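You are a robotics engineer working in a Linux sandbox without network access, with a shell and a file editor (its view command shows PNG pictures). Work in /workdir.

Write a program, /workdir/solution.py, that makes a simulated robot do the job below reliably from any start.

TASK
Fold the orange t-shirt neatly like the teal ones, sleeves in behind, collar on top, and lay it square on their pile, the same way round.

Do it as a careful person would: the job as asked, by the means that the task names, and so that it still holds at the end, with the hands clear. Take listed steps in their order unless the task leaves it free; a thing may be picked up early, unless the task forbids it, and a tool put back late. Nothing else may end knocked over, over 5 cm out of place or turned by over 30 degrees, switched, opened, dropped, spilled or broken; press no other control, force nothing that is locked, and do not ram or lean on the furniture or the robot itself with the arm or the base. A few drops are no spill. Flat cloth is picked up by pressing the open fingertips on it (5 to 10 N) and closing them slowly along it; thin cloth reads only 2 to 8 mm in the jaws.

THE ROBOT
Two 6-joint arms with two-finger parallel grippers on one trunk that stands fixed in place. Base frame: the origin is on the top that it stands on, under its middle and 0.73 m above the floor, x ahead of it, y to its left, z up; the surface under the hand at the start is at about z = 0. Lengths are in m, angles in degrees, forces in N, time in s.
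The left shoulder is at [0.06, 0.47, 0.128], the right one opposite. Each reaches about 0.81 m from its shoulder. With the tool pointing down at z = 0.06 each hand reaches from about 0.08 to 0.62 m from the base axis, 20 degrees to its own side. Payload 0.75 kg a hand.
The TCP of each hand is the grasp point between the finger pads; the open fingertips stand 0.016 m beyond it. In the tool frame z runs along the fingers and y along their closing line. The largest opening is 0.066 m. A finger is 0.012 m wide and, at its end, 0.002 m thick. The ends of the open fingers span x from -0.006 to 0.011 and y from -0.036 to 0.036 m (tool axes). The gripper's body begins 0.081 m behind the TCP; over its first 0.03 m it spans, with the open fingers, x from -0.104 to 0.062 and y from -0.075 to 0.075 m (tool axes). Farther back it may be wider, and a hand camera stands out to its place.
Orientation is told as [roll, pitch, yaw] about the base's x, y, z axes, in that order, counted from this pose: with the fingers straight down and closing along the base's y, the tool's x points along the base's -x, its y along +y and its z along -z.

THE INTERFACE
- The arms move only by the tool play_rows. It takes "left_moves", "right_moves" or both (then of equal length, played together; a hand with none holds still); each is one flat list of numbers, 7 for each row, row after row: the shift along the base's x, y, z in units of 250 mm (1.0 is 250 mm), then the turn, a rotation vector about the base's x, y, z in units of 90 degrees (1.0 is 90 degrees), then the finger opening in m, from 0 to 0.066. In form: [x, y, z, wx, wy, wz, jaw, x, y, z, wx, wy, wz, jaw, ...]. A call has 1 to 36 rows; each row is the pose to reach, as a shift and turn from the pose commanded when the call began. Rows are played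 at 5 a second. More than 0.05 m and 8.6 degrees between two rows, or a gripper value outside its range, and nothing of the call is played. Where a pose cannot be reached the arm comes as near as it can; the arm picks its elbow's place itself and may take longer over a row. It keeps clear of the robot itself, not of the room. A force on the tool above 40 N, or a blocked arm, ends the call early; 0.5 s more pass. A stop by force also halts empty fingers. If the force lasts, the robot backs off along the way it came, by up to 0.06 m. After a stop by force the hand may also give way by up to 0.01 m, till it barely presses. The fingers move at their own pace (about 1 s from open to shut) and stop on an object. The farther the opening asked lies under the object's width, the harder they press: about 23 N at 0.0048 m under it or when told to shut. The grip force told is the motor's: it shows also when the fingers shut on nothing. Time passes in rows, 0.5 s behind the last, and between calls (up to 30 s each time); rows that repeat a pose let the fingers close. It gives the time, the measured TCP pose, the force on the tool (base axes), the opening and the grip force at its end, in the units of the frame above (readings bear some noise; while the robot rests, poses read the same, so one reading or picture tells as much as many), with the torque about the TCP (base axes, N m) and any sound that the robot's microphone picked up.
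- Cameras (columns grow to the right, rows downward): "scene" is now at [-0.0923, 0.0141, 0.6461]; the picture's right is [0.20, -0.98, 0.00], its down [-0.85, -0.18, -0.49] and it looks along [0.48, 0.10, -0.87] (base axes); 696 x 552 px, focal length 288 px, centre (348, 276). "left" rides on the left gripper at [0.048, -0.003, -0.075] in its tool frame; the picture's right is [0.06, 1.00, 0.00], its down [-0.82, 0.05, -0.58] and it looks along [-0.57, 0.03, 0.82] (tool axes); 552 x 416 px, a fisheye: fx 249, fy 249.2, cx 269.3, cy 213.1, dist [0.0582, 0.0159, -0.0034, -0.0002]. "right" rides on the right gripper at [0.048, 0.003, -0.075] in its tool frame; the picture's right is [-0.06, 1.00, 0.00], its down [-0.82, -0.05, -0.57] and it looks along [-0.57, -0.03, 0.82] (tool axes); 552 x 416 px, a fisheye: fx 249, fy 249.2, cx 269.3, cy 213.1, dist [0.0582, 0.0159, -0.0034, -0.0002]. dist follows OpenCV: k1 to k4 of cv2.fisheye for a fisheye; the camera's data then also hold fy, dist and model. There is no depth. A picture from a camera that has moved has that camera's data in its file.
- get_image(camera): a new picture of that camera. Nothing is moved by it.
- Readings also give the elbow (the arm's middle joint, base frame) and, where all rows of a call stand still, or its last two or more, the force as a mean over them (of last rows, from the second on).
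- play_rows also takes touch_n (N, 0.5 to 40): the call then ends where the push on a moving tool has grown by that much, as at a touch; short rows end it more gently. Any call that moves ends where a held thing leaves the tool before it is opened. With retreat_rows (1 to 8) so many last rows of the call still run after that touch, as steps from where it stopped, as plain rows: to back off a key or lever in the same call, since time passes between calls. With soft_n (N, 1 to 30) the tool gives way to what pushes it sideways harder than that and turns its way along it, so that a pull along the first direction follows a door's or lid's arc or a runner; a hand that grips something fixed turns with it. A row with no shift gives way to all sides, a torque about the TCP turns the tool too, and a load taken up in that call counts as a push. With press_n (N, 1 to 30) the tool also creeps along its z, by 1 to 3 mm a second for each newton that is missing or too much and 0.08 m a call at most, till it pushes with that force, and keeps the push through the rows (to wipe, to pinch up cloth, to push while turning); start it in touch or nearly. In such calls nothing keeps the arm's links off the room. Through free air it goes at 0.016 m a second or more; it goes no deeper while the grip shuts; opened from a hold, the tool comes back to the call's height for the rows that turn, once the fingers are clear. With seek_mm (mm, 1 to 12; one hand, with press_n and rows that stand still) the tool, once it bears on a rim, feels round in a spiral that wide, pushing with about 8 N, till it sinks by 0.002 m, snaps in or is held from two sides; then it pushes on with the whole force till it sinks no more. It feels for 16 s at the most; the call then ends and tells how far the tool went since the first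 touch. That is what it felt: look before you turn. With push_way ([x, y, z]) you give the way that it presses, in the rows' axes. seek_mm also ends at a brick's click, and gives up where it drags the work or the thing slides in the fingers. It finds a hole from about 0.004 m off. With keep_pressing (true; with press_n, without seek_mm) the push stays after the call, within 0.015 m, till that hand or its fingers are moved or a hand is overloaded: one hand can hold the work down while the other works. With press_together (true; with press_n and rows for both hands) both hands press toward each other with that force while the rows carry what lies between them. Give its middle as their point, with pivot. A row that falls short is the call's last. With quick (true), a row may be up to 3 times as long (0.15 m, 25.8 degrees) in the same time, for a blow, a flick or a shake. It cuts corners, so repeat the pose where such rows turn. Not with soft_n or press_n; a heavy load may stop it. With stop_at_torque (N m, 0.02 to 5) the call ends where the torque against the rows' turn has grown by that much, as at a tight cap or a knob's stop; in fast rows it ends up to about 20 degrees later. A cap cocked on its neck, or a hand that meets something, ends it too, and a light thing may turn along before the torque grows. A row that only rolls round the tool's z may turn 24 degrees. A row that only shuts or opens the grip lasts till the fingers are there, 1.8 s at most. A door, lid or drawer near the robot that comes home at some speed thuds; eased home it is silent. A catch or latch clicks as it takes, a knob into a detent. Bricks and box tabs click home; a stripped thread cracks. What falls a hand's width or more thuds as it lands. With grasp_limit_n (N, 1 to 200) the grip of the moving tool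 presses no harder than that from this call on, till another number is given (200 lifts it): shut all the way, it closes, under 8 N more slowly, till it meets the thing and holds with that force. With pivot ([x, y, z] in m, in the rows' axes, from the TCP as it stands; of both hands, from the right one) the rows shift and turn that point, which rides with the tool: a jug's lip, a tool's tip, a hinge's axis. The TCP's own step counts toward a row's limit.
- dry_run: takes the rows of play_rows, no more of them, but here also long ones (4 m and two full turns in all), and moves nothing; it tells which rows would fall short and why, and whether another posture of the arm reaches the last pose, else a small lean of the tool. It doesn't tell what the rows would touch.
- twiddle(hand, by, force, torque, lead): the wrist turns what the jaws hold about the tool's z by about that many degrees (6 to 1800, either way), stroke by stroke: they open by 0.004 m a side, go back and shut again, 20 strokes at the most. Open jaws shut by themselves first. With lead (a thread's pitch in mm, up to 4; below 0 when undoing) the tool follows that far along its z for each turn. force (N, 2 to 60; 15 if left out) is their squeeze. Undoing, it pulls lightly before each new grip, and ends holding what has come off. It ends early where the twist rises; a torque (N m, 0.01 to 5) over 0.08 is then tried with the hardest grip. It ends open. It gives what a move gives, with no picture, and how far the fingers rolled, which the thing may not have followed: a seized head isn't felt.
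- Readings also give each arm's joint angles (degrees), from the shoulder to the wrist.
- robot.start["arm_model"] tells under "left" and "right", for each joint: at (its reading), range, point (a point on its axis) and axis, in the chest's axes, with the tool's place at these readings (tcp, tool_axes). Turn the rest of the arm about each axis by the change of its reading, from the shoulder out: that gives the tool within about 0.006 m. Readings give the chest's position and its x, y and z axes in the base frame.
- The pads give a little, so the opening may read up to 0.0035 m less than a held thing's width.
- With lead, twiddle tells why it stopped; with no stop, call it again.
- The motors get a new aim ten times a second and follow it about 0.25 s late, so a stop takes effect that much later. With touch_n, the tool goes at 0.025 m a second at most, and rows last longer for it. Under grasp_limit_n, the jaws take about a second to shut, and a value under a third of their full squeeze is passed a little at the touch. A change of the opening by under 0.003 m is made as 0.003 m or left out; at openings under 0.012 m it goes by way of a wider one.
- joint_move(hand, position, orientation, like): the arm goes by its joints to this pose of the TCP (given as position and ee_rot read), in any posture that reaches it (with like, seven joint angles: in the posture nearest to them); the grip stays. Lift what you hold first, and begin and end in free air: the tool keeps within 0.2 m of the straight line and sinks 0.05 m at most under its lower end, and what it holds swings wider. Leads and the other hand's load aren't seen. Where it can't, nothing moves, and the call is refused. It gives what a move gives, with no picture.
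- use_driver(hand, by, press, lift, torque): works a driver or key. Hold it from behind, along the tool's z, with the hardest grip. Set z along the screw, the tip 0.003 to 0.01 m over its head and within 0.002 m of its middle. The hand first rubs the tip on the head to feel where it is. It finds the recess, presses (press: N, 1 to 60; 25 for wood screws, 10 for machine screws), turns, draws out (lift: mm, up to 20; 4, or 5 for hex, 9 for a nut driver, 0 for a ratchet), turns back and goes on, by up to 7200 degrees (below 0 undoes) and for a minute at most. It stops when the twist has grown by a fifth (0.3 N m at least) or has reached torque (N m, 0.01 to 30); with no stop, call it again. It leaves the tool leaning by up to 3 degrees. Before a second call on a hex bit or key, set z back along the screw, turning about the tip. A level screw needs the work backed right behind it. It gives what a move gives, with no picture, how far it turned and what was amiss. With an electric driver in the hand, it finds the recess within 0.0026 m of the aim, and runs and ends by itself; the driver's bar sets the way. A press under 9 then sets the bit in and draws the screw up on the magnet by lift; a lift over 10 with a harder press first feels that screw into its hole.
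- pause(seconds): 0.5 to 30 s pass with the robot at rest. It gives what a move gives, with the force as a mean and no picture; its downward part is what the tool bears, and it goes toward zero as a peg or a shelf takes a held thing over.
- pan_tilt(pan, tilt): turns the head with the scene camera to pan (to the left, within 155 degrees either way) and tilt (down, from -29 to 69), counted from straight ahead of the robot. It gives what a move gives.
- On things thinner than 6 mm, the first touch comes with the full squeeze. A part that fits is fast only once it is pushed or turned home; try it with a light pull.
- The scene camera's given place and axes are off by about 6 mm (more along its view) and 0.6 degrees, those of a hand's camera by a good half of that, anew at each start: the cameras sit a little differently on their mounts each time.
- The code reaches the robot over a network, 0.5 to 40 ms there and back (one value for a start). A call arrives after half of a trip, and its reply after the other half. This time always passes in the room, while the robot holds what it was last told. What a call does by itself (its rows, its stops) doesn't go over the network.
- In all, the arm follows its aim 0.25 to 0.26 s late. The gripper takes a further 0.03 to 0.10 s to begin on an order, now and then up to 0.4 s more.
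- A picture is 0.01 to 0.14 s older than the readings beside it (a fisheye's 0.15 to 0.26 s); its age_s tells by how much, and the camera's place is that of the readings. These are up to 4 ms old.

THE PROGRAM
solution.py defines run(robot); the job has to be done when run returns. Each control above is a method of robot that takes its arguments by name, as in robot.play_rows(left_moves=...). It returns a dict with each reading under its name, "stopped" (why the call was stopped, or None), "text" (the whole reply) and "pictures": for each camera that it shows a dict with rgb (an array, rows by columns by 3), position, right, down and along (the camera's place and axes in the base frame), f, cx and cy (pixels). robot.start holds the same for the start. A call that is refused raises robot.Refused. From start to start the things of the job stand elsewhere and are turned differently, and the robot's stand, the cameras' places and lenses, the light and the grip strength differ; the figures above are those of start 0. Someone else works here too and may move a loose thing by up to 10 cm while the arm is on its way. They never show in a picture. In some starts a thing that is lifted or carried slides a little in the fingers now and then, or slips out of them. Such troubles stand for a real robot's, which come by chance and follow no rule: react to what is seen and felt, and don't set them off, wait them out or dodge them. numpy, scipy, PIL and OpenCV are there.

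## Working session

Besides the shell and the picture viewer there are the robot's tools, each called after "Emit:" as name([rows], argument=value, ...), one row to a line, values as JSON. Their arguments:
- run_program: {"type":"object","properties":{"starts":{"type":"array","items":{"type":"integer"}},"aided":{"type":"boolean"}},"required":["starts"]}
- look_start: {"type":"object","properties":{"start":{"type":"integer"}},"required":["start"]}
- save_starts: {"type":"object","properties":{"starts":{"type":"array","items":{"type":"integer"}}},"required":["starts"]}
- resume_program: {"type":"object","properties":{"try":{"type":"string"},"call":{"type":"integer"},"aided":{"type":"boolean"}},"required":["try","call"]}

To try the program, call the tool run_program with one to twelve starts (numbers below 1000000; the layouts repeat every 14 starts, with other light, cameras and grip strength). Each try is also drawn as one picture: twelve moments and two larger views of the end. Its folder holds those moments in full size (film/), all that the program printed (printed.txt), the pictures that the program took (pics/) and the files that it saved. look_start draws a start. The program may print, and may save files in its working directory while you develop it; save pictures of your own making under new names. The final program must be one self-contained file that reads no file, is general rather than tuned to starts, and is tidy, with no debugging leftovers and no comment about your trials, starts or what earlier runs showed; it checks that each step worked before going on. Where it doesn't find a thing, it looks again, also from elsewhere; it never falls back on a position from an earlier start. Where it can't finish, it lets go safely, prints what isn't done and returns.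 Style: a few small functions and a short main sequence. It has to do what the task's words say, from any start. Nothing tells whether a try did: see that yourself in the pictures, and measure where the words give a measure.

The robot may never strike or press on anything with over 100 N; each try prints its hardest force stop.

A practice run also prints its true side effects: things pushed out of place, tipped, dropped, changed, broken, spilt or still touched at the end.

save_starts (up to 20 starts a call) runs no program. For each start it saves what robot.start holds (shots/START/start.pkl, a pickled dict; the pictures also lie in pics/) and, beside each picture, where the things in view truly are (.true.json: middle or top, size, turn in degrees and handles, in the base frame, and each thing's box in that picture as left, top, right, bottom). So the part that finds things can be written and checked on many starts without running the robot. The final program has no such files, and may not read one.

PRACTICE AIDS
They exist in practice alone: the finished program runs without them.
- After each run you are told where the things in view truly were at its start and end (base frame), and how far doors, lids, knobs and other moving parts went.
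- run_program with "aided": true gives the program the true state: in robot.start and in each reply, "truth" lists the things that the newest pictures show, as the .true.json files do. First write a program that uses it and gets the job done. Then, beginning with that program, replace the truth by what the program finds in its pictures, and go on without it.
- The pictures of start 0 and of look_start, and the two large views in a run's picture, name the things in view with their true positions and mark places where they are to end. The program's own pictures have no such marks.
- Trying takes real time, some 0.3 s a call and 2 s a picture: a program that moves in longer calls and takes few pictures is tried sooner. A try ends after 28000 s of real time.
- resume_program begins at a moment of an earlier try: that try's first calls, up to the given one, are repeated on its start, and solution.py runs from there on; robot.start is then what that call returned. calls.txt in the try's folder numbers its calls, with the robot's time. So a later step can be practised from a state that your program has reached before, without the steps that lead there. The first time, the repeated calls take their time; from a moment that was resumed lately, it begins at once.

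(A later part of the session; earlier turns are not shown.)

View /tmp/a.png

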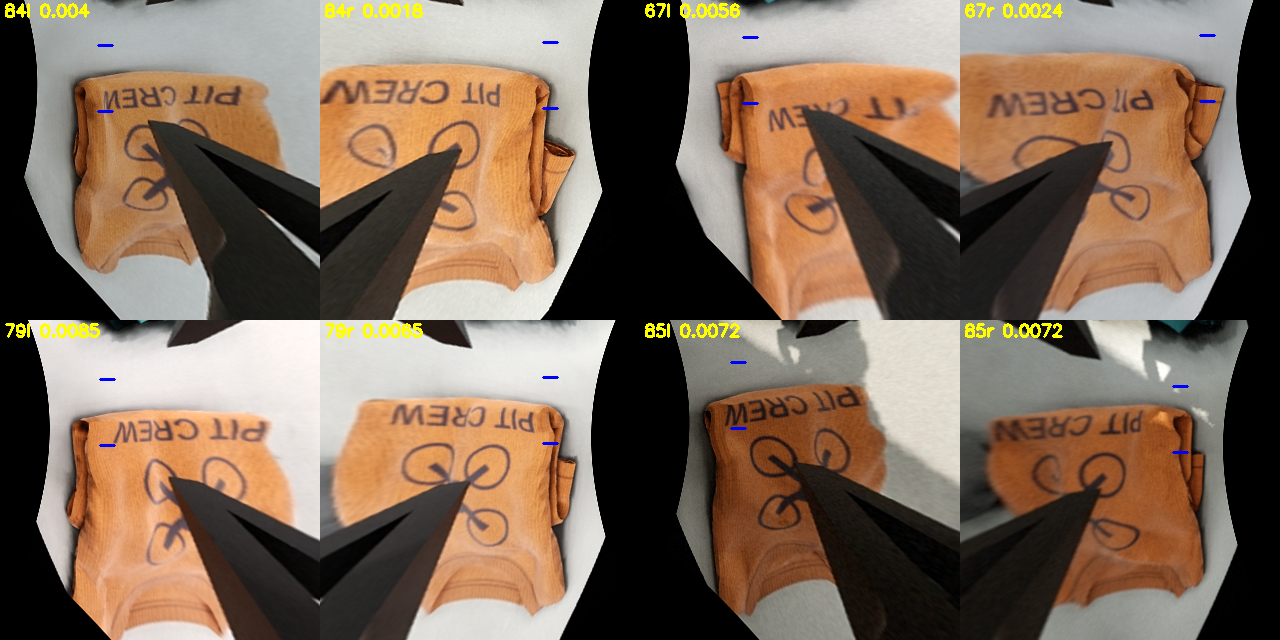

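```bash
cd /workdir && wc -l dev/see.py dev/arms.py dev/steps.py && cat dev/see.py
```

```text
  236 dev/see.py
  173 dev/arms.py
  256 dev/steps.py
  665 total
"""Folds the orange t-shirt and lays it on the teal pile.

Both sides and then the lower half are folded in behind, so the collar stays on top. Only one
arm reaches the pile, so the pile is slid in between the arms, loaded, and slid back to its place.
"""
import re
from collections import namedtuple
from types import SimpleNamespace

import cv2
import numpy as np
from scipy.interpolate import CubicHermiteSpline
from scipy.optimize import least_squares
from scipy.spatial import cKDTree
from scipy.spatial.transform import Rotation as Rot

Thing = namedtuple("Thing", "colour low high")
Sight = namedtuple("Sight", "thing picture points frame length width")

FLAT = Thing("orange", 0.002, 0.005)
STRIP = Thing("orange", 0.002, 0.01)
PACKET = Thing("orange", 0.004, 0.025)
LAID = Thing("orange", 0.046, 0.066)
PILE = Thing("teal", 0.02, 0.036)
PILE_TOP = 0.042
HALF_NECK = 0.055
CELL = 0.002
HANDS = ("left", "right")
SIDE = {"left": 1, "right": -1}
SHOULDER = {h: np.array([0.06, 0.47 * s, 0.128]) for h, s in SIDE.items()}
TIP = np.array([0, 0, -0.016])
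VIEWS = ((14, 60), (35, 55), (-10, 55))
LOG = open('log.txt', 'w')  # dev
def log(*a): print(*a, file=LOG, flush=True)  # dev
def mm(x): return np.round(np.array(x) * 1e3).astype(int).tolist()  # dev


class Trouble(Exception):
    """A step of the job did not go as planned."""


# ---------------------------------------------------------------- geometry

def rot(roll, pitch, yaw):
    return Rot.from_euler("xyz", [roll, pitch, yaw], degrees=True)


def wrap(angle):
    return (angle + 180) % 360 - 180


class Frame:
    """A place and a heading on the table; u runs along the heading, v to its left."""

    def __init__(self, origin, yaw):
        self.origin, self.yaw = np.array(origin, float), yaw
        self.axes = rot(0, 0, yaw).as_matrix()[:2, :2]

    def point(self, u, v, z=0.0):
        return np.r_[self.origin + self.axes @ [u, v], z]

    def local(self, points):
        return (np.asarray(points)[..., :2] - self.origin) @ self.axes

    def moved(self, u, v, turn=0.0):
        return Frame(self.point(u, v)[:2], wrap(self.yaw + turn))

    def offset(self, other):
        """The u, v and turn that lead from this frame to the other."""
        return np.r_[self.local(other.origin), wrap(other.yaw - self.yaw)]


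def route(a, b, count):
    """Frames on a smooth curve from a to b that always runs along their v axis."""
    span = np.linalg.norm(b.origin - a.origin) * np.sign(a.offset(b)[1])
    if abs(span) < 0.08:
        b = a.moved(0, a.offset(b)[1])
    curve = CubicHermiteSpline([0, 1], [a.origin, b.origin], [span * a.axes[:, 1], span * b.axes[:, 1]])
    return [Frame(curve(t), np.degrees(np.arctan2(*(curve(t, 1) / span * [-1, 1]))))
            for t in np.linspace(0, 1, count)]


def area(points):
    return cv2.contourArea(points.astype("f4")) if len(points) > 2 else 0.0


def edge_heading(points, near):
    """Heading of the straight edges of an outline, the one of the four nearest to `near`."""
    d = np.roll(points, 12, 0) - np.roll(points, -12, 0)
    angle = np.degrees(np.arctan2(d[:, 1], d[:, 0]))
    best = np.degrees(np.angle(np.exp(4j * np.radians(angle)).sum())) / 4
    for width in (15, 8, 8, 5):
        off = (angle - best + 45) % 90 - 45
        best += np.average(off, weights=np.exp(-(off / width) ** 2))
    return wrap(near + (best - near + 45) % 90 - 45)


def sides(uv, u0, u1):
    """The right and the left edge of an outline between two stations along its length."""
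    rows = [uv[np.abs(uv[:, 0] - u) < 2 * CELL, 1] for u in np.linspace(u0, u1, 9)]
    return np.median([(r.min(), r.max()) for r in rows if len(r)], 0)


def box(points, near):
    """Frame, length and width of a roughly rectangular outline."""
    frame = Frame(points.mean(0), edge_heading(points, near))
    uv = frame.local(points)
    u0, u1 = np.percentile(uv[:, 0], [1, 99])
    v0, v1 = sides(uv, 0.8 * u0 + 0.2 * u1, 0.2 * u0 + 0.8 * u1)
    return frame.moved((u0 + u1) / 2, (v0 + v1) / 2), u1 - u0, v1 - v0


def notch(points, frame):
    """Depth of the neck's hollow in the middle of the outline's front end."""
    uv = frame.local(points)
    tips = [uv[np.abs(uv[:, 1] - v) < 0.02, 0].max(initial=0) for v in (-HALF_NECK, HALF_NECK)]
    return min(np.mean(tips), min(tips) + 0.02) - uv[np.abs(uv[:, 1]) < 0.015, 0].max(initial=0)


def collar_ahead(sight):
    """Above zero where the collar is at the front end of what was seen, below where at the rear."""
    return notch(sight.points, sight.frame) - notch(sight.points, sight.frame.moved(0, 0, 180))


# ---------------------------------------------------------------- pictures

def colour_mask(pic, colour):
    """Pixels that are clearly more orange, or more teal, than the grey surroundings."""
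    rgb = cv2.GaussianBlur(pic["rgb"].astype("f4"), (0, 0), 0.8)
    r, g, b = np.moveaxis(rgb, -1, 0)
    score = (r - b) / (r + 25) if colour == "orange" else (g - r) / (g + 12)
    grey = (rgb.min(-1) > 0.65 * rgb.max(-1)) & (g > 70) & (g < 240)
    cast = max(0.0, np.median(score[grey])) if grey.any() else 0.0
    mask = score > 0.17 + cast
    return mask & (r > g - 5) if colour == "orange" else mask & (b > r) & (g > 0.75 * b)


def top_view(pic, image, corner, size, cell):
    """Resamples a camera's image onto a level grid that begins at the corner."""
    d = np.dstack([*np.indices(size) * cell, np.zeros(size)]) + corner - pic["position"]
    right, down, depth = d @ pic["right"], d @ pic["down"], np.maximum(d @ pic["along"], 0.01)
    if pic.get("model") == "fisheye":
        radius = np.hypot(right, down) + 1e-9
        angle = np.arctan2(radius, depth)
        depth = radius / (angle * np.polyval([*pic["dist"][::-1], 1], angle ** 2))
    col, row = pic["cx"] + pic["f"] * right / depth, pic["cy"] + pic["f"] * down / depth
    return cv2.remap(image.astype("f4"), col.astype("f4"), row.astype("f4"), cv2.INTER_LINEAR)


def outline(pic, thing):
    """Outline of the thing on the table, as seen from above."""
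    mask, corner = colour_mask(pic, thing.colour), [-0.12, -0.55]
    views = [top_view(pic, mask, [*corner, z], (370, 635), CELL) for z in (thing.low, thing.high)]
    solid = cv2.morphologyEx((np.minimum(*views) > 0.5).astype("u1"), cv2.MORPH_OPEN, np.ones((3, 3)))
    contours, _ = cv2.findContours(solid, cv2.RETR_EXTERNAL, cv2.CHAIN_APPROX_NONE)
    return max(contours, key=cv2.contourArea)[:, 0, ::-1] * CELL + corner if contours else np.zeros((0, 2))


def edge_rays(pic, colour):
    """Sight lines of a hand camera to the thing's edge, where no finger hides it."""
    mask = colour_mask(pic, colour)
    if not mask.any():
        return np.zeros((0, 3))
    light = cv2.GaussianBlur(pic["rgb"].max(-1), (0, 0), 1)
    dark = np.pad((light < 0.45 * np.percentile(light[mask], 70))[2:-2, 2:-2], 2, constant_values=True)
    solid = cv2.morphologyEx((mask & ~dark).astype("u1"), cv2.MORPH_OPEN, np.ones((5, 5)))
    contours, _ = cv2.findContours(solid, cv2.RETR_EXTERNAL, cv2.CHAIN_APPROX_NONE)
    col, row = np.vstack([np.zeros((0, 2), int)] + [c[::3, 0] for c in contours if cv2.contourArea(c) > 1500]).T
    free = cv2.dilate(dark.astype("u1"), np.ones((13, 13)))[row, col] == 0
    x, y = (col[free] - pic["cx"]) / pic["f"], (row[free] - pic["cy"]) / pic["fy"]
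    radius = angle = np.hypot(x, y) + 1e-9
    for _ in range(8):
        angle = radius / np.polyval([*pic["dist"][::-1], 1], angle ** 2)
    local = np.c_[x / radius * np.sin(angle), y / radius * np.sin(angle), np.cos(angle)]
    rays = local @ np.array([pic["right"], pic["down"], pic["along"]])
    return rays[rays[:, 2] < -0.25]


def landing(eye, rays, z):
    """Where the sight lines meet the height z."""
    return (eye + rays * (z - eye[2]) / np.minimum(rays[:, 2:], -0.01))[:, :2]


def match_view(pic, tip, sight):
    """Fits a hand's picture to the outline: the fingertips' offset from their reading, and the fitted picture."""
    rays, tree = edge_rays(pic, sight.thing.colour), cKDTree(sight.points)
    if len(rays) < 25:
        return None

    def eye(q):
        return tip + q[:3] + Rot.from_rotvec(q[3:]).apply(pic["position"] - tip)

    def misses(q):
        edge = landing(eye(q), Rot.from_rotvec(q[3:]).apply(rays), (sight.thing.low + sight.thing.high) / 2)
        return tree.query(edge)[0] * -rays[:, 2]

    def cost(q, scale):
        fit = np.sqrt(np.log1p((misses(q) / scale) ** 2) * 40 / len(rays))
        return np.r_[fit, q[:2] / 0.012, q[2] / 0.005, q[3:] / 0.05]

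    q = np.zeros(6)
    for scale in (0.02, 0.006, 0.002):
        q = least_squares(cost, q, x_scale=[0.01] * 3 + [0.05] * 3, args=(scale,), max_nfev=25).x
    log('  align', 'hand', np.round(q[:3]*1e3,1), np.round(np.degrees(q[3:]),1), np.round(np.percentile(misses(q), [50, 75])*1e3,1), len(rays))  # dev
    if np.median(misses(q)) > 0.005 or np.hypot(*q[:2]) > 0.045:
        return None
    axes = {axis: Rot.from_rotvec(q[3:]).apply(pic[axis]) for axis in ("right", "down", "along")}
    return q[:2], {**pic, **axes, "position": eye(q)}


def collar_tip(pic, frame, v):
    """Where across the frame a hand's picture shows the collar's tip that is expected at v."""
    uv = frame.local(landing(pic["position"], edge_rays(pic, "orange"), 0.002))
    uv = uv[(np.abs(uv[:, 1] - v) < 0.035) & (uv[:, 0] > 0.3)]
    if len(uv) < 5:
        return v
    return np.average(uv[:, 1], weights=np.exp((uv[:, 0] - uv[:, 0].max()) / 0.002))


def ink(pic, middle, reach):
    """Darkness of the print around a point of the cloth, in cells of 1 mm, and the cloth's brightness."""
    red = top_view(pic, pic["rgb"][..., 0], middle - np.r_[reach, 0] / 1000, np.multiply(reach, 2), 0.001)
    red = cv2.GaussianBlur(red, (0, 0), 1.2)
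    cloth = cv2.morphologyEx(red, cv2.MORPH_CLOSE, np.ones((15, 15)))
    return 1 - red / (cloth + 1), cloth


def print_shift(scene, pic, middle):
    """How far the print lies in the scene picture from where a hand's picture places it."""
    patch, cloth = ink(pic, middle, (40, 35))
    free = cv2.erode((cloth > 0.6 * np.percentile(cloth, 80)).astype("u1"), np.ones((5, 5)))
    match = cv2.matchTemplate(ink(scene, middle, (60, 45))[0], patch, cv2.TM_CCOEFF_NORMED, mask=free)
    match = np.nan_to_num(match, posinf=0)
    shift = np.subtract(np.unravel_index(match.argmax(), match.shape), (20, 10)) / 1000
    log('  print', mm(shift), round(float(match.max()), 2))  # dev
    return shift if match.max() > 0.35 else np.zeros(2)
```

```bash
cd /workdir && cat dev/arms.py
```

```text
# ---------------------------------------------------------------- arms

def reachable(hand, tip, turn):
    """The given turn of the hand, leaned outward as little as the arm's length needs."""
    axis = np.cross([0, 0, -1.0], tip - SHOULDER[hand])
    for lean in np.radians(np.arange(0, 70, 0.5)):
        leaned = Rot.from_rotvec(axis / np.linalg.norm(axis) * lean) * turn
        wrist = tip + leaned.apply([0, 0, 0.216]) - SHOULDER[hand]
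        span = np.linalg.norm(wrist)
        rise = np.arcsin(wrist[2] / span) - np.arccos(min(span / 0.606, 1))
        forearm = np.r_[wrist[:2] / np.hypot(*wrist[:2]) * np.cos(rise), np.sin(rise)]
        if span < 0.594 and forearm @ leaned.apply([0, 0, -1]) > np.cos(np.radians(120)):
            return leaned
    raise Trouble(f"the {hand} hand cannot reach {np.round(tip, 2)}")


def lifted(pose, dz, jaw=None):
    return {h: (p + [0, 0, dz], r, j if jaw is None else jaw) for h, (p, r, j) in pose.items()}


class Arms:
    """Moves the hands through poses: by hand, the fingertips' place in the scene camera's map, turn and opening."""

    def __init__(self, robot):
        self.robot, self.state, self.view = robot, robot.start, None
        self.error = {h: np.zeros(3) for h in HANDS}
        self.aim = {h: self.read(h) for h in HANDS}

    def read(self, hand):
        turn = rot(*self.state[hand + "_ee_rot"])
        return self.state[hand + "_position"] + turn.apply(TIP), turn, self.gap(hand)

    def gap(self, hand):
        return self.state[hand + "_finger_gap"]

    def picture(self, camera):
        self.seen = self.robot.get_image(camera=camera); self.shots = getattr(self, 'shots', 0) + (camera == 'scene'); return self.seen["pictures"][camera]  # dev
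        return self.robot.get_image(camera=camera)["pictures"][camera]

    def show(s, tag, hs=HANDS):  # dev
        for h in hs: r = s.state; log(f"{tag} t={r['t']} {h[0]} tip={mm(s.read(h)[0])} aim={mm(s.aim[h][0])} rot={r[h+'_ee_rot']} F={r[h+'_ft_force']} gap={r[h+'_finger_gap']} gf={r[h+'_grasp_force']}")  # dev
    def note(s, tag, sight=None):  # dev
        if sight: log('see', tag, sight.thing[0], s.state['t'], mm(sight.frame.origin), round(sight.frame.yaw, 1), mm(sight[4:]), 'fill', round(area(sight.points) / sight.length / sight.width, 3), 'collar', mm(collar_ahead(sight)))  # dev
        for t in s.seen.get('truth', []):  # dev
            if 'orange' in t['name']: log('   truth orange', mm(t['centre']), 'corners', mm(t['corners']), 'own', mm(t['own_corners']), 'neck', mm(t['neck']), 'top', t['top_z'])  # dev
            elif 'teal' in t['name']: log('   truth teal', mm(t['centre']), t['yaw'])  # dev
        log('   pic', tag, s.shots)  # dev
    def find(self, thing, near=0):
        """Looks for the thing, if need be with the head turned elsewhere; `near` is its expected heading."""
        for view in VIEWS:
            if view != self.view:
                self.robot.pan_tilt(pan=view[0], tilt=view[1])
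                self.view = view
            pic = self.picture("scene")
            points = outline(pic, thing)
            if area(points) > 0.022:
                return Sight(thing, pic, points, *box(points, near))
        raise Trouble(f"no {thing.colour} shirt is to be seen")

    def align(self, sight, hands):
        """Checks that the thing still lies as seen, and measures the hovering hands' error against it."""
        now = outline(self.picture("scene"), sight.thing)
        contour = sight.points.astype("f4")
        astray = [cv2.pointPolygonTest(contour, tuple(p), True) < -0.012 for p in now[::4].tolist()]
        log('  astray', sum(astray), len(astray))  # dev
        if sum(astray) > 8:
            raise Trouble("the shirt has been moved")
        views = {}
        for hand in hands:
            found = match_view(self.picture(hand), self.read(hand)[0], sight)
            if found:
                self.error[hand][:2], views[hand] = found
            else: log('  ALIGN FAILED', hand)  # dev
        return views

    def rows(self, hand, path):
        tip, turn, _ = self.aim[hand]
        tcp = tip - turn.apply(TIP)
        return [float(x) for p, r, jaw in path for x in
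                (*(p - r.apply(TIP) - tcp) / 0.25, *(r * turn.inv()).as_rotvec() / (np.pi / 2), np.clip(jaw, 0, 0.066))]

    def play(self, paths):
        """Plays the paths row by row. Where cloth leaves a hand it plays on; the next look judges the outcome."""
        for _ in range(12):
            part = {h: path[:36] for h, path in paths.items()}
            self.state = self.robot.play_rows(**{h + "_moves": self.rows(h, p) for h, p in part.items()})
            cut = self.state["stopped"] or ("out of reach" if "out of reach" in self.state["text"] else None)
            ex = [l for l in self.state["text"].split('\n') if not l.startswith(('left_','right_','chest','head','t:')) and 'joints allow' not in l]  # dev
            if ex or cut: log('   !!', self.state['t'], cut, ex)  # dev
            done = max(map(int, re.findall(r"row (\d+)", cut)[:1]), default=1) - 1 if cut else 36
            for h, p in part.items():
                self.aim[h] = (*self.read(h)[:2], p[-1][2]) if cut else p[-1]
            if cut and "left the tool" not in cut:
                raise Trouble(cut)
            paths = {h: path[done:] for h, path in paths.items()}
            if not any(paths.values()):
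                return
            if cut:
                lead = self.between({h: self.aim[h] for h in paths}, {h: p[0] for h, p in paths.items()}, 0.03, 7)
                paths = {h: lead[h] + path[1:] for h, path in paths.items()}
        raise Trouble("the move was stopped again and again")

    @staticmethod
    def between(first, last, step, spin):
        """Paths from one pose to another in even rows."""
        turns = {h: (last[h][1] * first[h][1].inv()).as_rotvec() for h in last}
        count = max(max(np.linalg.norm(last[h][0] - first[h][0]) / step,
                        np.degrees(np.linalg.norm(turns[h])) / spin) for h in last)
        return {h: [((1 - t) * first[h][0] + t * p, Rot.from_rotvec(t * turns[h]) * first[h][1], (1 - t) * first[h][2] + t * jaw)
                    for t in np.linspace(0, 1, int(count) + 2)[1:]] for h, (p, _, jaw) in last.items()}

    def go(self, *poses, step=0.047, spin=8.3):
        paths, last = {h: [] for h in poses[0]}, self.aim
        for pose in poses:
            goal = {h: (p - self.error[h], reachable(h, p - self.error[h], r), jaw) for h, (p, r, jaw) in pose.items()}
            for h, path in self.between(last, goal, step, spin).items():
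                paths[h] += path
            last = goal
        self.play(paths)

    def press(self, pose, force=12):
        """Sets the open fingertips down and corrects the depth till they bear with about that force."""
        self.go(lifted(pose, 0.022), lifted(pose, 0.006), pose, step=0.017)
        for _ in range(4):
            self.show('press', pose)  # dev
            excess = {h: self.state[h + "_ft_force"][2] - force for h in pose}
            if all(-3 < e < 6 for e in excess.values()):
                break
            pose = {h: (p + [0, 0, np.clip(excess[h] / 900, -0.008, 0.006)], r, j) for h, (p, r, j) in pose.items()}
            self.go(pose)
        return pose

    def shut(self, hands):
        """Closes the fingers slowly along the cloth and eases the pressure as they meet."""
        openings = np.arange(self.aim[hands[0]][2] - 0.007, 0.0135, -0.007)
        plan = [(-0.0012 * (1 - i % 2), jaw) for i, jaw in enumerate(openings)] + [(0.0015 * i, 0) for i in range(1, 6)]
        self.play({h: [(self.aim[h][0] + [0, 0, dz], self.aim[h][1], jaw) for dz, jaw in plan] for h in hands})

    def pinch(self, pose, thickness):
        """Pinches the cloth with each hand, and again where the jaws hold less than that thickness."""
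        for attempt in range(3):
            if attempt:
                self.go(*[lifted(pose, 0.03)] * 3, step=0.02)
            self.press(pose, 12 + 2 * attempt)
            self.shut(list(pose))
            self.show('shut', pose)  # dev
            pose = {h: pose[h] for h in pose if not thickness <= self.gap(h) < 0.02}
            if not pose:
                return
        if min(map(self.gap, pose)) < thickness / 2:
            raise Trouble("the fingers did not get hold of the cloth")

    def park(self, *via):
        """Takes the hands up and aside, out of the scene camera's view of the table."""
        hands = via[0] if via else HANDS
        self.go(*via, {h: (np.array([0.38, 0.25 * SIDE[h], 0.21]), rot(0, 0, 0), 0.05) for h in hands})

    def let_go(self):
        """Lowers what the hands hold, opens them and withdraws them upward."""
        def at(hand, z, jaw, unwind=0.0):
            tip, turn, _ = self.read(hand)
            yaw = SIDE[hand] * (wrap(SIDE[hand] * turn.as_euler("xyz", degrees=True)[2] + 55) - 55)
            return np.r_[tip[:2] + self.error[hand][:2], z(tip[2])], rot(0, 0, -unwind * yaw) * turn, jaw

        holding = [h for h in HANDS if self.gap(h) < 0.02]
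        try:
            if holding:
                self.go(*[{h: at(h, lambda z: min(z, 0.07), jaw) for h in holding} for jaw in (0, 0.035, 0.035)], step=0.03)
            self.park(*[{h: at(h, lambda z: max(z, 0.15), 0.04, unwind) for h in HANDS} for unwind in (0, 0.4)])
        except (Trouble, self.robot.Refused) as trouble:
            print("The hands could not withdraw:", trouble)
```

```bash
cd /workdir && cat dev/steps.py; cat dev/build.py; ls; ls dev
```

```text
# ---------------------------------------------------------------- steps
# Each step looks first and returns True if its work is done; otherwise it works on it.

WORK = Frame([0.38, 0.0], 30)
WAITING = (-0.3, 0, 0)


def survey(arms, job):
    """Measure the pile and the shirt"""
    arms.park()
    pile, shirt = arms.find(PILE), arms.find(FLAT)
    arms.note('home', pile)  # dev
    if collar_ahead(pile) > 0.006 or collar_ahead(shirt) < -0.006:
        raise Trouble("the collars do not point the way that this method needs")
    right, left = sides(shirt.frame.local(shirt.points), 0.03 - shirt.length / 2, 0.2 - shirt.length / 2)
    job.length, job.width, job.body = pile.length, pile.width - 0.011, left - right
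    return True


def fold_line(shirt, job, side):
    """The frame along one side's fold from the hem on; it tapers so that the lower half stays hidden."""
    top = 0.2 - shirt.length / 2 if side > 0 else shirt.length / 2 - 0.08
    other, own = sides(shirt.frame.local(shirt.points), 0.03 - shirt.length / 2, top)[::side]
    flap = (job.body - job.width) / 2
    by_other, by_own = other + side * (job.width + (flap if side > 0 else 0)), own - side * flap
    v = (by_other + by_own) / 2 if abs(by_other - by_own) < 0.025 else by_other
    taper = 0.009
    return shirt.frame.moved(-shirt.length / 2, v - side * taper, side * np.degrees(taper / (shirt.length - 0.065)))


def fold_side(arms, job, side):
    """Fold a side and its sleeve in behind"""
    shirt = arms.find(FLAT)
    line = fold_line(shirt, job, side)
    arms.note('side' if (side * line.local(shirt.points)[:, 1]).max() > 0.035 else 'sidedone', shirt); log('  beyond', mm((side * line.local(shirt.points)[:, 1]).max()))  # dev
    if (side * line.local(shirt.points)[:, 1]).max() < 0.035:
        return True
    far, near = HANDS[::side]

    def pose(out, z, jaw=0, roll=0, taut=0.004):
        heading = rot(0, 0, line.yaw)
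        return {far: (line.point(shirt.length - 0.065 + taut, side * out, z), heading * rot(-side * roll, 0, 0) * rot(0, -35, 0), jaw),
                near: (line.point(0.05 - taut, side * out, z), heading * rot(0, 15, 0), jaw)}

    hover = pose(0, 0.05, 0.048, taut=0)
    aside = {far: lifted(hover, 0.06)[far], near: (line.point(0.07, -side * 0.21, 0.11), *hover[near][1:])}
    arms.go(aside, hover)
    views = arms.align(shirt, HANDS)
    if far in views:
        wanted = side * (HALF_NECK - job.width / 2)
        log('  collar tip', mm(wanted - collar_tip(views[far], line, wanted)))  # dev
        arms.error[far][:2] += line.axes[:, 1] * np.clip(wanted - collar_tip(views[far], line, wanted), -0.022, 0.022)
    arms.pinch(pose(0, -0.007, 0.048, taut=0), 0.0026)
    drag = max(0.025, 0.11 - line.point(shirt.length / 2, 0)[1]) if side > 0 else 0.025
    arms.go(pose(-0.02, 0.035), pose(-0.085, 0.135, roll=7), pose(-0.135, 0.178, roll=10), pose(-0.09, 0.125, roll=10),
            pose(-0.045, 0.06, roll=7), pose(-0.005, 0.025), pose(drag, 0.015), step=0.028)
    arms.show('down')  # dev
    arms.go(pose(drag, 0.015, 0.03))
    arms.park(pose(drag - 0.015, 0.08, 0.03), lifted(aside, 0.03))


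def abreast(frame, u, z, jaw=0, pitch=0, half=0.065):
    """Both hands side by side across the frame, leaning apart and closing along its length."""
    return {h: (frame.point(u, s * half, z), rot(0, pitch, frame.yaw) * rot(-s * 27, 0, 0) * rot(0, 0, -s * 90), jaw)
            for h, s in SIDE.items()}


def fold_half(arms, job):
    """Fold the lower half in behind"""
    strip = arms.find(STRIP)
    arms.note('strip' if strip.length > 0.3 else 'halfdone', strip)  # dev
    if strip.length < job.length + 0.08:
        return True
    ridge = strip.frame.moved(strip.length / 2 - job.length - 0.002, 0)
    arms.go(abreast(ridge, 0, 0.13, 0.05, half=0.11), abreast(ridge, 0, 0.055, 0.05, half=0.064))
    for hand, view in arms.align(strip, HANDS).items():
        shift = print_shift(strip.picture, view, ridge.point(0.03, SIDE[hand] * 0.03, 0.008))
        arms.error[hand][:2] += ridge.axes[:, 0] * (shift @ ridge.axes[:, 0])
    arms.pinch(abreast(ridge, 0, -0.003, 0.05, half=0.064), 0.0045)
    end, high = 0.14 - ridge.origin[0], 0.137
    swing = [(0.03, 0.06, 0), (0.16, high - 0.02, -5), (0.2, high, -10), (end + 0.13, high, -10),
             (end + 0.06, 0.085, -5), (end + 0.015, 0.04, 0), (end, 0.022, 0)]
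    arms.go(*[abreast(ridge, u, z, pitch=pitch) for u, z, pitch in swing], step=0.03)
    arms.show('down')  # dev
    arms.go(abreast(ridge, end, 0.022, 0.03))
    arms.park(abreast(ridge, end + 0.02, 0.1, 0.03), abreast(ridge, end + 0.13, 0.17, 0.04, half=0.12))


def find_packet(arms, job):
    """The folded shirt on the table, heading from its collar to its fold."""
    packet = arms.find(PACKET, job.heading)
    frame, length, width = packet[3:]
    if width > length + 0.01:
        frame, length, width = box(packet.points, frame.yaw + 90)
    packet = packet._replace(frame=frame, length=length, width=width)
    if collar_ahead(packet) > 0.004 * np.cos(np.radians(frame.yaw - job.heading)):
        packet = packet._replace(frame=frame.moved(0, 0, 180))
    job.heading = packet.frame.yaw
    return packet


def turn_packet(arms, job):
    """Turn the folded shirt the way round that the pile lies"""
    packet, goal = find_packet(arms, job), job.pile.moved(*WAITING)
    arms.note('packet', packet); log('  twist', mm(goal.offset(packet.frame)))  # dev
    u, v, _ = goal.offset(packet.frame)
    turn = wrap(goal.yaw - packet.frame.yaw)
    if abs(turn) < 10 and -0.05 < u < 0.015 and abs(v) < 0.03:
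        return True
    about = abs(turn) > 110
    turn = 1.03 * (turn % 360 if about else turn)
    first = -45 if about else np.clip(packet.frame.yaw, -45, 45)
    via = np.array([0.26, -0.17]) if about else (packet.frame.origin + goal.origin) / 2

    def pose(t, z):
        place = (1 - t) ** 2 * packet.frame.origin + 2 * t * (1 - t) * via + t ** 2 * goal.origin
        return {"right": (np.r_[place, z], rot(0, 0, first + t * turn), 0.066)}

    arms.go(pose(0, 0.14), pose(0, 0.07))
    arms.align(packet, ["right"])
    z = arms.press(pose(0, 0.0))["right"][0][2]
    arms.go(*[pose(t, z) for t in np.linspace(0, 1, 9 if about else 4)[1:]], step=0.02, spin=7.6)
    arms.show('turned', ["right"])  # dev
    job.heading = goal.yaw
    arms.park(pose(1, 0.08), pose(0.75, 0.15))


def push_pile(arms, job, hand, sight, frames):
    """Pushes the pile sideways through the frames with both fingertips against its side."""
    way = np.sign(frames[0].offset(frames[-1])[1])
    lean, heights = (8, (0.005, 0.005)) if sight.thing == PILE else (20, (0.012, 0.012)) if hand == "right" else (16, (0.016, 0.008))
    pace = np.linalg.norm(frames[-1].origin - frames[0].origin) / (len(frames) - 1)
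    steer = np.clip(way * 0.006 * np.gradient(np.radians([f.yaw for f in frames]), pace), -0.03, 0.03)
    log('  push', hand, 'u', mm(steer), 'yaws', [round(f.yaw) for f in frames], 'from', mm(frames[0].origin), 'goal', mm(frames[-1].origin))  # dev

    def pose(i, back, z):
        frame, v = frames[i], -way * (0.09 + back)
        u = next((u for u in np.arange(steer[i], 0.1, 0.002)
                  if np.hypot(*(frame.point(u, v) - SHOULDER[hand])[:2]) > 0.198), 0.1)
        turn = reachable(hand, frame.point(u, v), rot(way * lean, 0, frame.yaw) * rot(0, 0, way * 90))
        return {hand: (frame.point(u, v, z + 0.033 * abs(turn.apply([0, 1, 0])[2])), turn, 0.066)}

    arms.go(pose(0, 0.04, 0.16), pose(0, 0.04, 0.09))
    arms.align(sight, [hand])
    job.home = job.home or frames[0]
    arms.go(pose(0, 0.04, 0.02), pose(0, 0.04, 0.0), step=0.024)
    arms.show('low', [hand])  # dev
    arms.go(pose(0, 0.03, heights[0]), *[pose(i, 0, z) for i, z in enumerate(np.linspace(*heights, len(frames)))], step=0.021)
    arms.show('pushed', [hand])  # dev
    arms.park(pose(-1, 0.025, 0.02), pose(-1, 0.04, 0.14))


def fetch_pile(arms, job):
    """Slide the pile to where both hands reach it"""
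    pile = arms.find(PILE, 15)
    arms.note('push' if abs(pile.frame.offset(WORK)[1]) > 0.04 else 'work', pile)  # dev
    if abs(pile.frame.offset(WORK)[1]) < 0.04:
        job.pile = pile.frame
        return True
    push_pile(arms, job, "left", pile, route(pile.frame, WORK, 13))


def lay_on_pile(arms, job):
    """Draw the folded shirt onto the pile"""
    laid = arms.find(LAID, job.pile.yaw)
    if job.pile.offset(laid.frame)[0] > -0.045:
        arms.note('laid', laid); log('  laid', mm(job.pile.offset(laid.frame)))  # dev
        arms.go({"left": (job.pile.point(-0.11, 0, 0.2), rot(0, 0, job.pile.yaw), 0.066)}); arms.picture("left"); arms.park()  # dev
        job.laid = laid
        return True
    packet, pile = arms.find(PACKET, job.pile.yaw), job.pile
    arms.note('staged', packet)  # dev
    floor = PILE_TOP if pile.local(packet.points)[:, 0].max() > -0.08 else 0.0
    if floor:
        packet = laid
    uv = packet.frame.local(packet.points)
    edge = np.mean([uv[np.abs(uv[:, 1] - v) < 0.008, 0].max(initial=0.08) for v in (0.064, -0.064)]) - 0.002
    fold = packet.frame.moved(edge, 0)
    arms.go(abreast(fold, 0, 0.15, 0.066, half=0.11), abreast(fold, 0, floor + 0.075, 0.066, half=0.064))
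    arms.align(packet, HANDS)
    arms.pinch(abreast(fold, 0, floor + 0.002, 0.066, half=0.064), 0.0045)

    def pose(u, z, jaw=0):
        return abreast(pile, u, z, jaw, pitch=5)

    high, low, u = 0.115, PILE_TOP + 0.025, job.length / 2 - 0.01
    ahead = [pose(at, z) for at, z in ((-0.13, high), (-0.03, high), (0.02, high), (0.06, (high + low) / 2))
             if at > pile.local(fold.origin)[0] + 0.02]
    arms.go(abreast(fold, -0.004, floor + 0.05), abreast(fold, 0.01, floor + 0.08), *ahead, pose(u, low), step=0.025)
    arms.show('laid')  # dev
    held = arms.find(LAID, pile.yaw); arms.note('held', held); log('  offset', mm(pile.offset(held.frame)))  # dev
    u += np.clip(0.005 - pile.offset(arms.find(LAID, pile.yaw).frame)[0], 0, 0.04)
    arms.go(pose(u, low - 0.005), pose(u, low - 0.005, 0.035), step=0.02)
    arms.park(pose(u + 0.01, low + 0.055, 0.035), abreast(pile, 0, 0.19, 0.04, half=0.12))


def return_pile(arms, job):
    """Slide the pile back to its place"""
    sight = arms.find(LAID if job.laid else PILE, 15)
    pile = sight.frame
    if job.laid:
        pile = pile.moved(*np.clip(job.laid.frame.offset(job.pile), [-0.02, -0.02, -8], [0.02, 0.02, 8]))
    to_base = np.maximum(np.abs(job.home.local(SHOULDER["left"])) - [0.125, 0.1], 0)
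    clearance = np.clip(0.125 - np.hypot(*to_base), 0, 0.018)
    home = job.home.moved(clearance, 0)
    arms.note('end' if abs(pile.offset(home)[1]) < 0.02 else 'back' if pile.origin[1] < 0.09 else 'mid', sight); log('  home', mm(pile.offset(job.home)), 'clearance', mm(clearance))  # dev
    if abs(pile.offset(home)[1]) < 0.02:
        if (np.abs(pile.offset(job.home)) > [0.045, 0.045, 25]).any():
            print("Not done: the pile is not quite back in its place")
        return True
    if pile.origin[1] < 0.09:
        frames = route(pile, home, 17)
        push_pile(arms, job, "right", sight, frames[:1 + int(np.argmin([abs(f.origin[1] - 0.17) for f in frames]))])
    else:
        push_pile(arms, job, "left", sight, route(pile, home, 9))


def achieve(arms, job, step, *args):
    """Repeats a step till it finds its work done; says so where it gives up."""
    why = "it did not come out right"
    for _ in range(5):
        try:
            if step(arms, job, *args):
                return True
        except (Trouble, arms.robot.Refused) as trouble:
            log('TROUBLE', step.__name__, trouble); print('trouble', step.__name__, trouble)  # dev
            why = trouble
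            arms.let_go()
    print(f"Not done: {step.__doc__} ({why})")
    return False


def report(job):
    """Says whether the shirt was seen to lie neat and square on the pile."""
    if not job.laid:
        print("Not done: the shirt is not on the pile")
        return
    misses = [*job.pile.offset(job.laid.frame), job.laid.length - job.length - 0.02, job.laid.width - job.width - 0.015]
    neat = (np.abs(misses) < [0.025, 0.025, 10, 0.025, 0.025]).all()
    print("The shirt lies folded on the pile" if neat else "Not done: the shirt is on the pile, but not neat and square")


def run(robot):
    arms = Arms(robot)
    job = SimpleNamespace(pile=WORK, heading=180, home=None, laid=None)
    log(0, 0, 0, 0, 0, 0.172, 0.009)  # dev
    steps = [(survey,), (fold_side, 1), (fold_side, -1), (fold_half,), (turn_packet,),
             (fetch_pile,), (turn_packet,), (lay_on_pile,)]
    for step in steps:
        if not achieve(arms, job, *step):
            break
    if job.home:
        achieve(arms, job, return_pile)
    report(job)
import sys,re
s=''.join(open(f'/workdir/dev/{n}.py').read() for n in ('see','arms','steps'))
if 'final' in sys.argv:
    s=''.join(l for l in s.splitlines(True) if not l.rstrip().endswith('# dev'))
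    assert not re.search(r'\blog\(|\.show\(|\.note\(|\bmm\(|truth',s)
open('/workdir/solution.py','w').write(s)
dev
log.txt
pics
runs
shots
solution.py
start0
arms.py
arms_014.py
arms_016.py
build.py
cal.py
close.py
e1.py
e2.py
e3.py
e4.py
e5.py
e6.py
e7.py
ev.py
fake.py
ik.py
lib0.py
lib1.py
see.py
see_014.py
see_016.py
see_print.py
side.py
stages.py
steps.py
steps_012.py
steps_014.py
steps_015.py
steps_016.py
strips.py
t1.py
t10.py
t11.py
t12.py
t13.py
t14.py
t15.py
t16.py
t17.py
t2.py
t3.py
t4.py
t5.py
t6.py
t7.py
t8.py
t9.py
view.py
```

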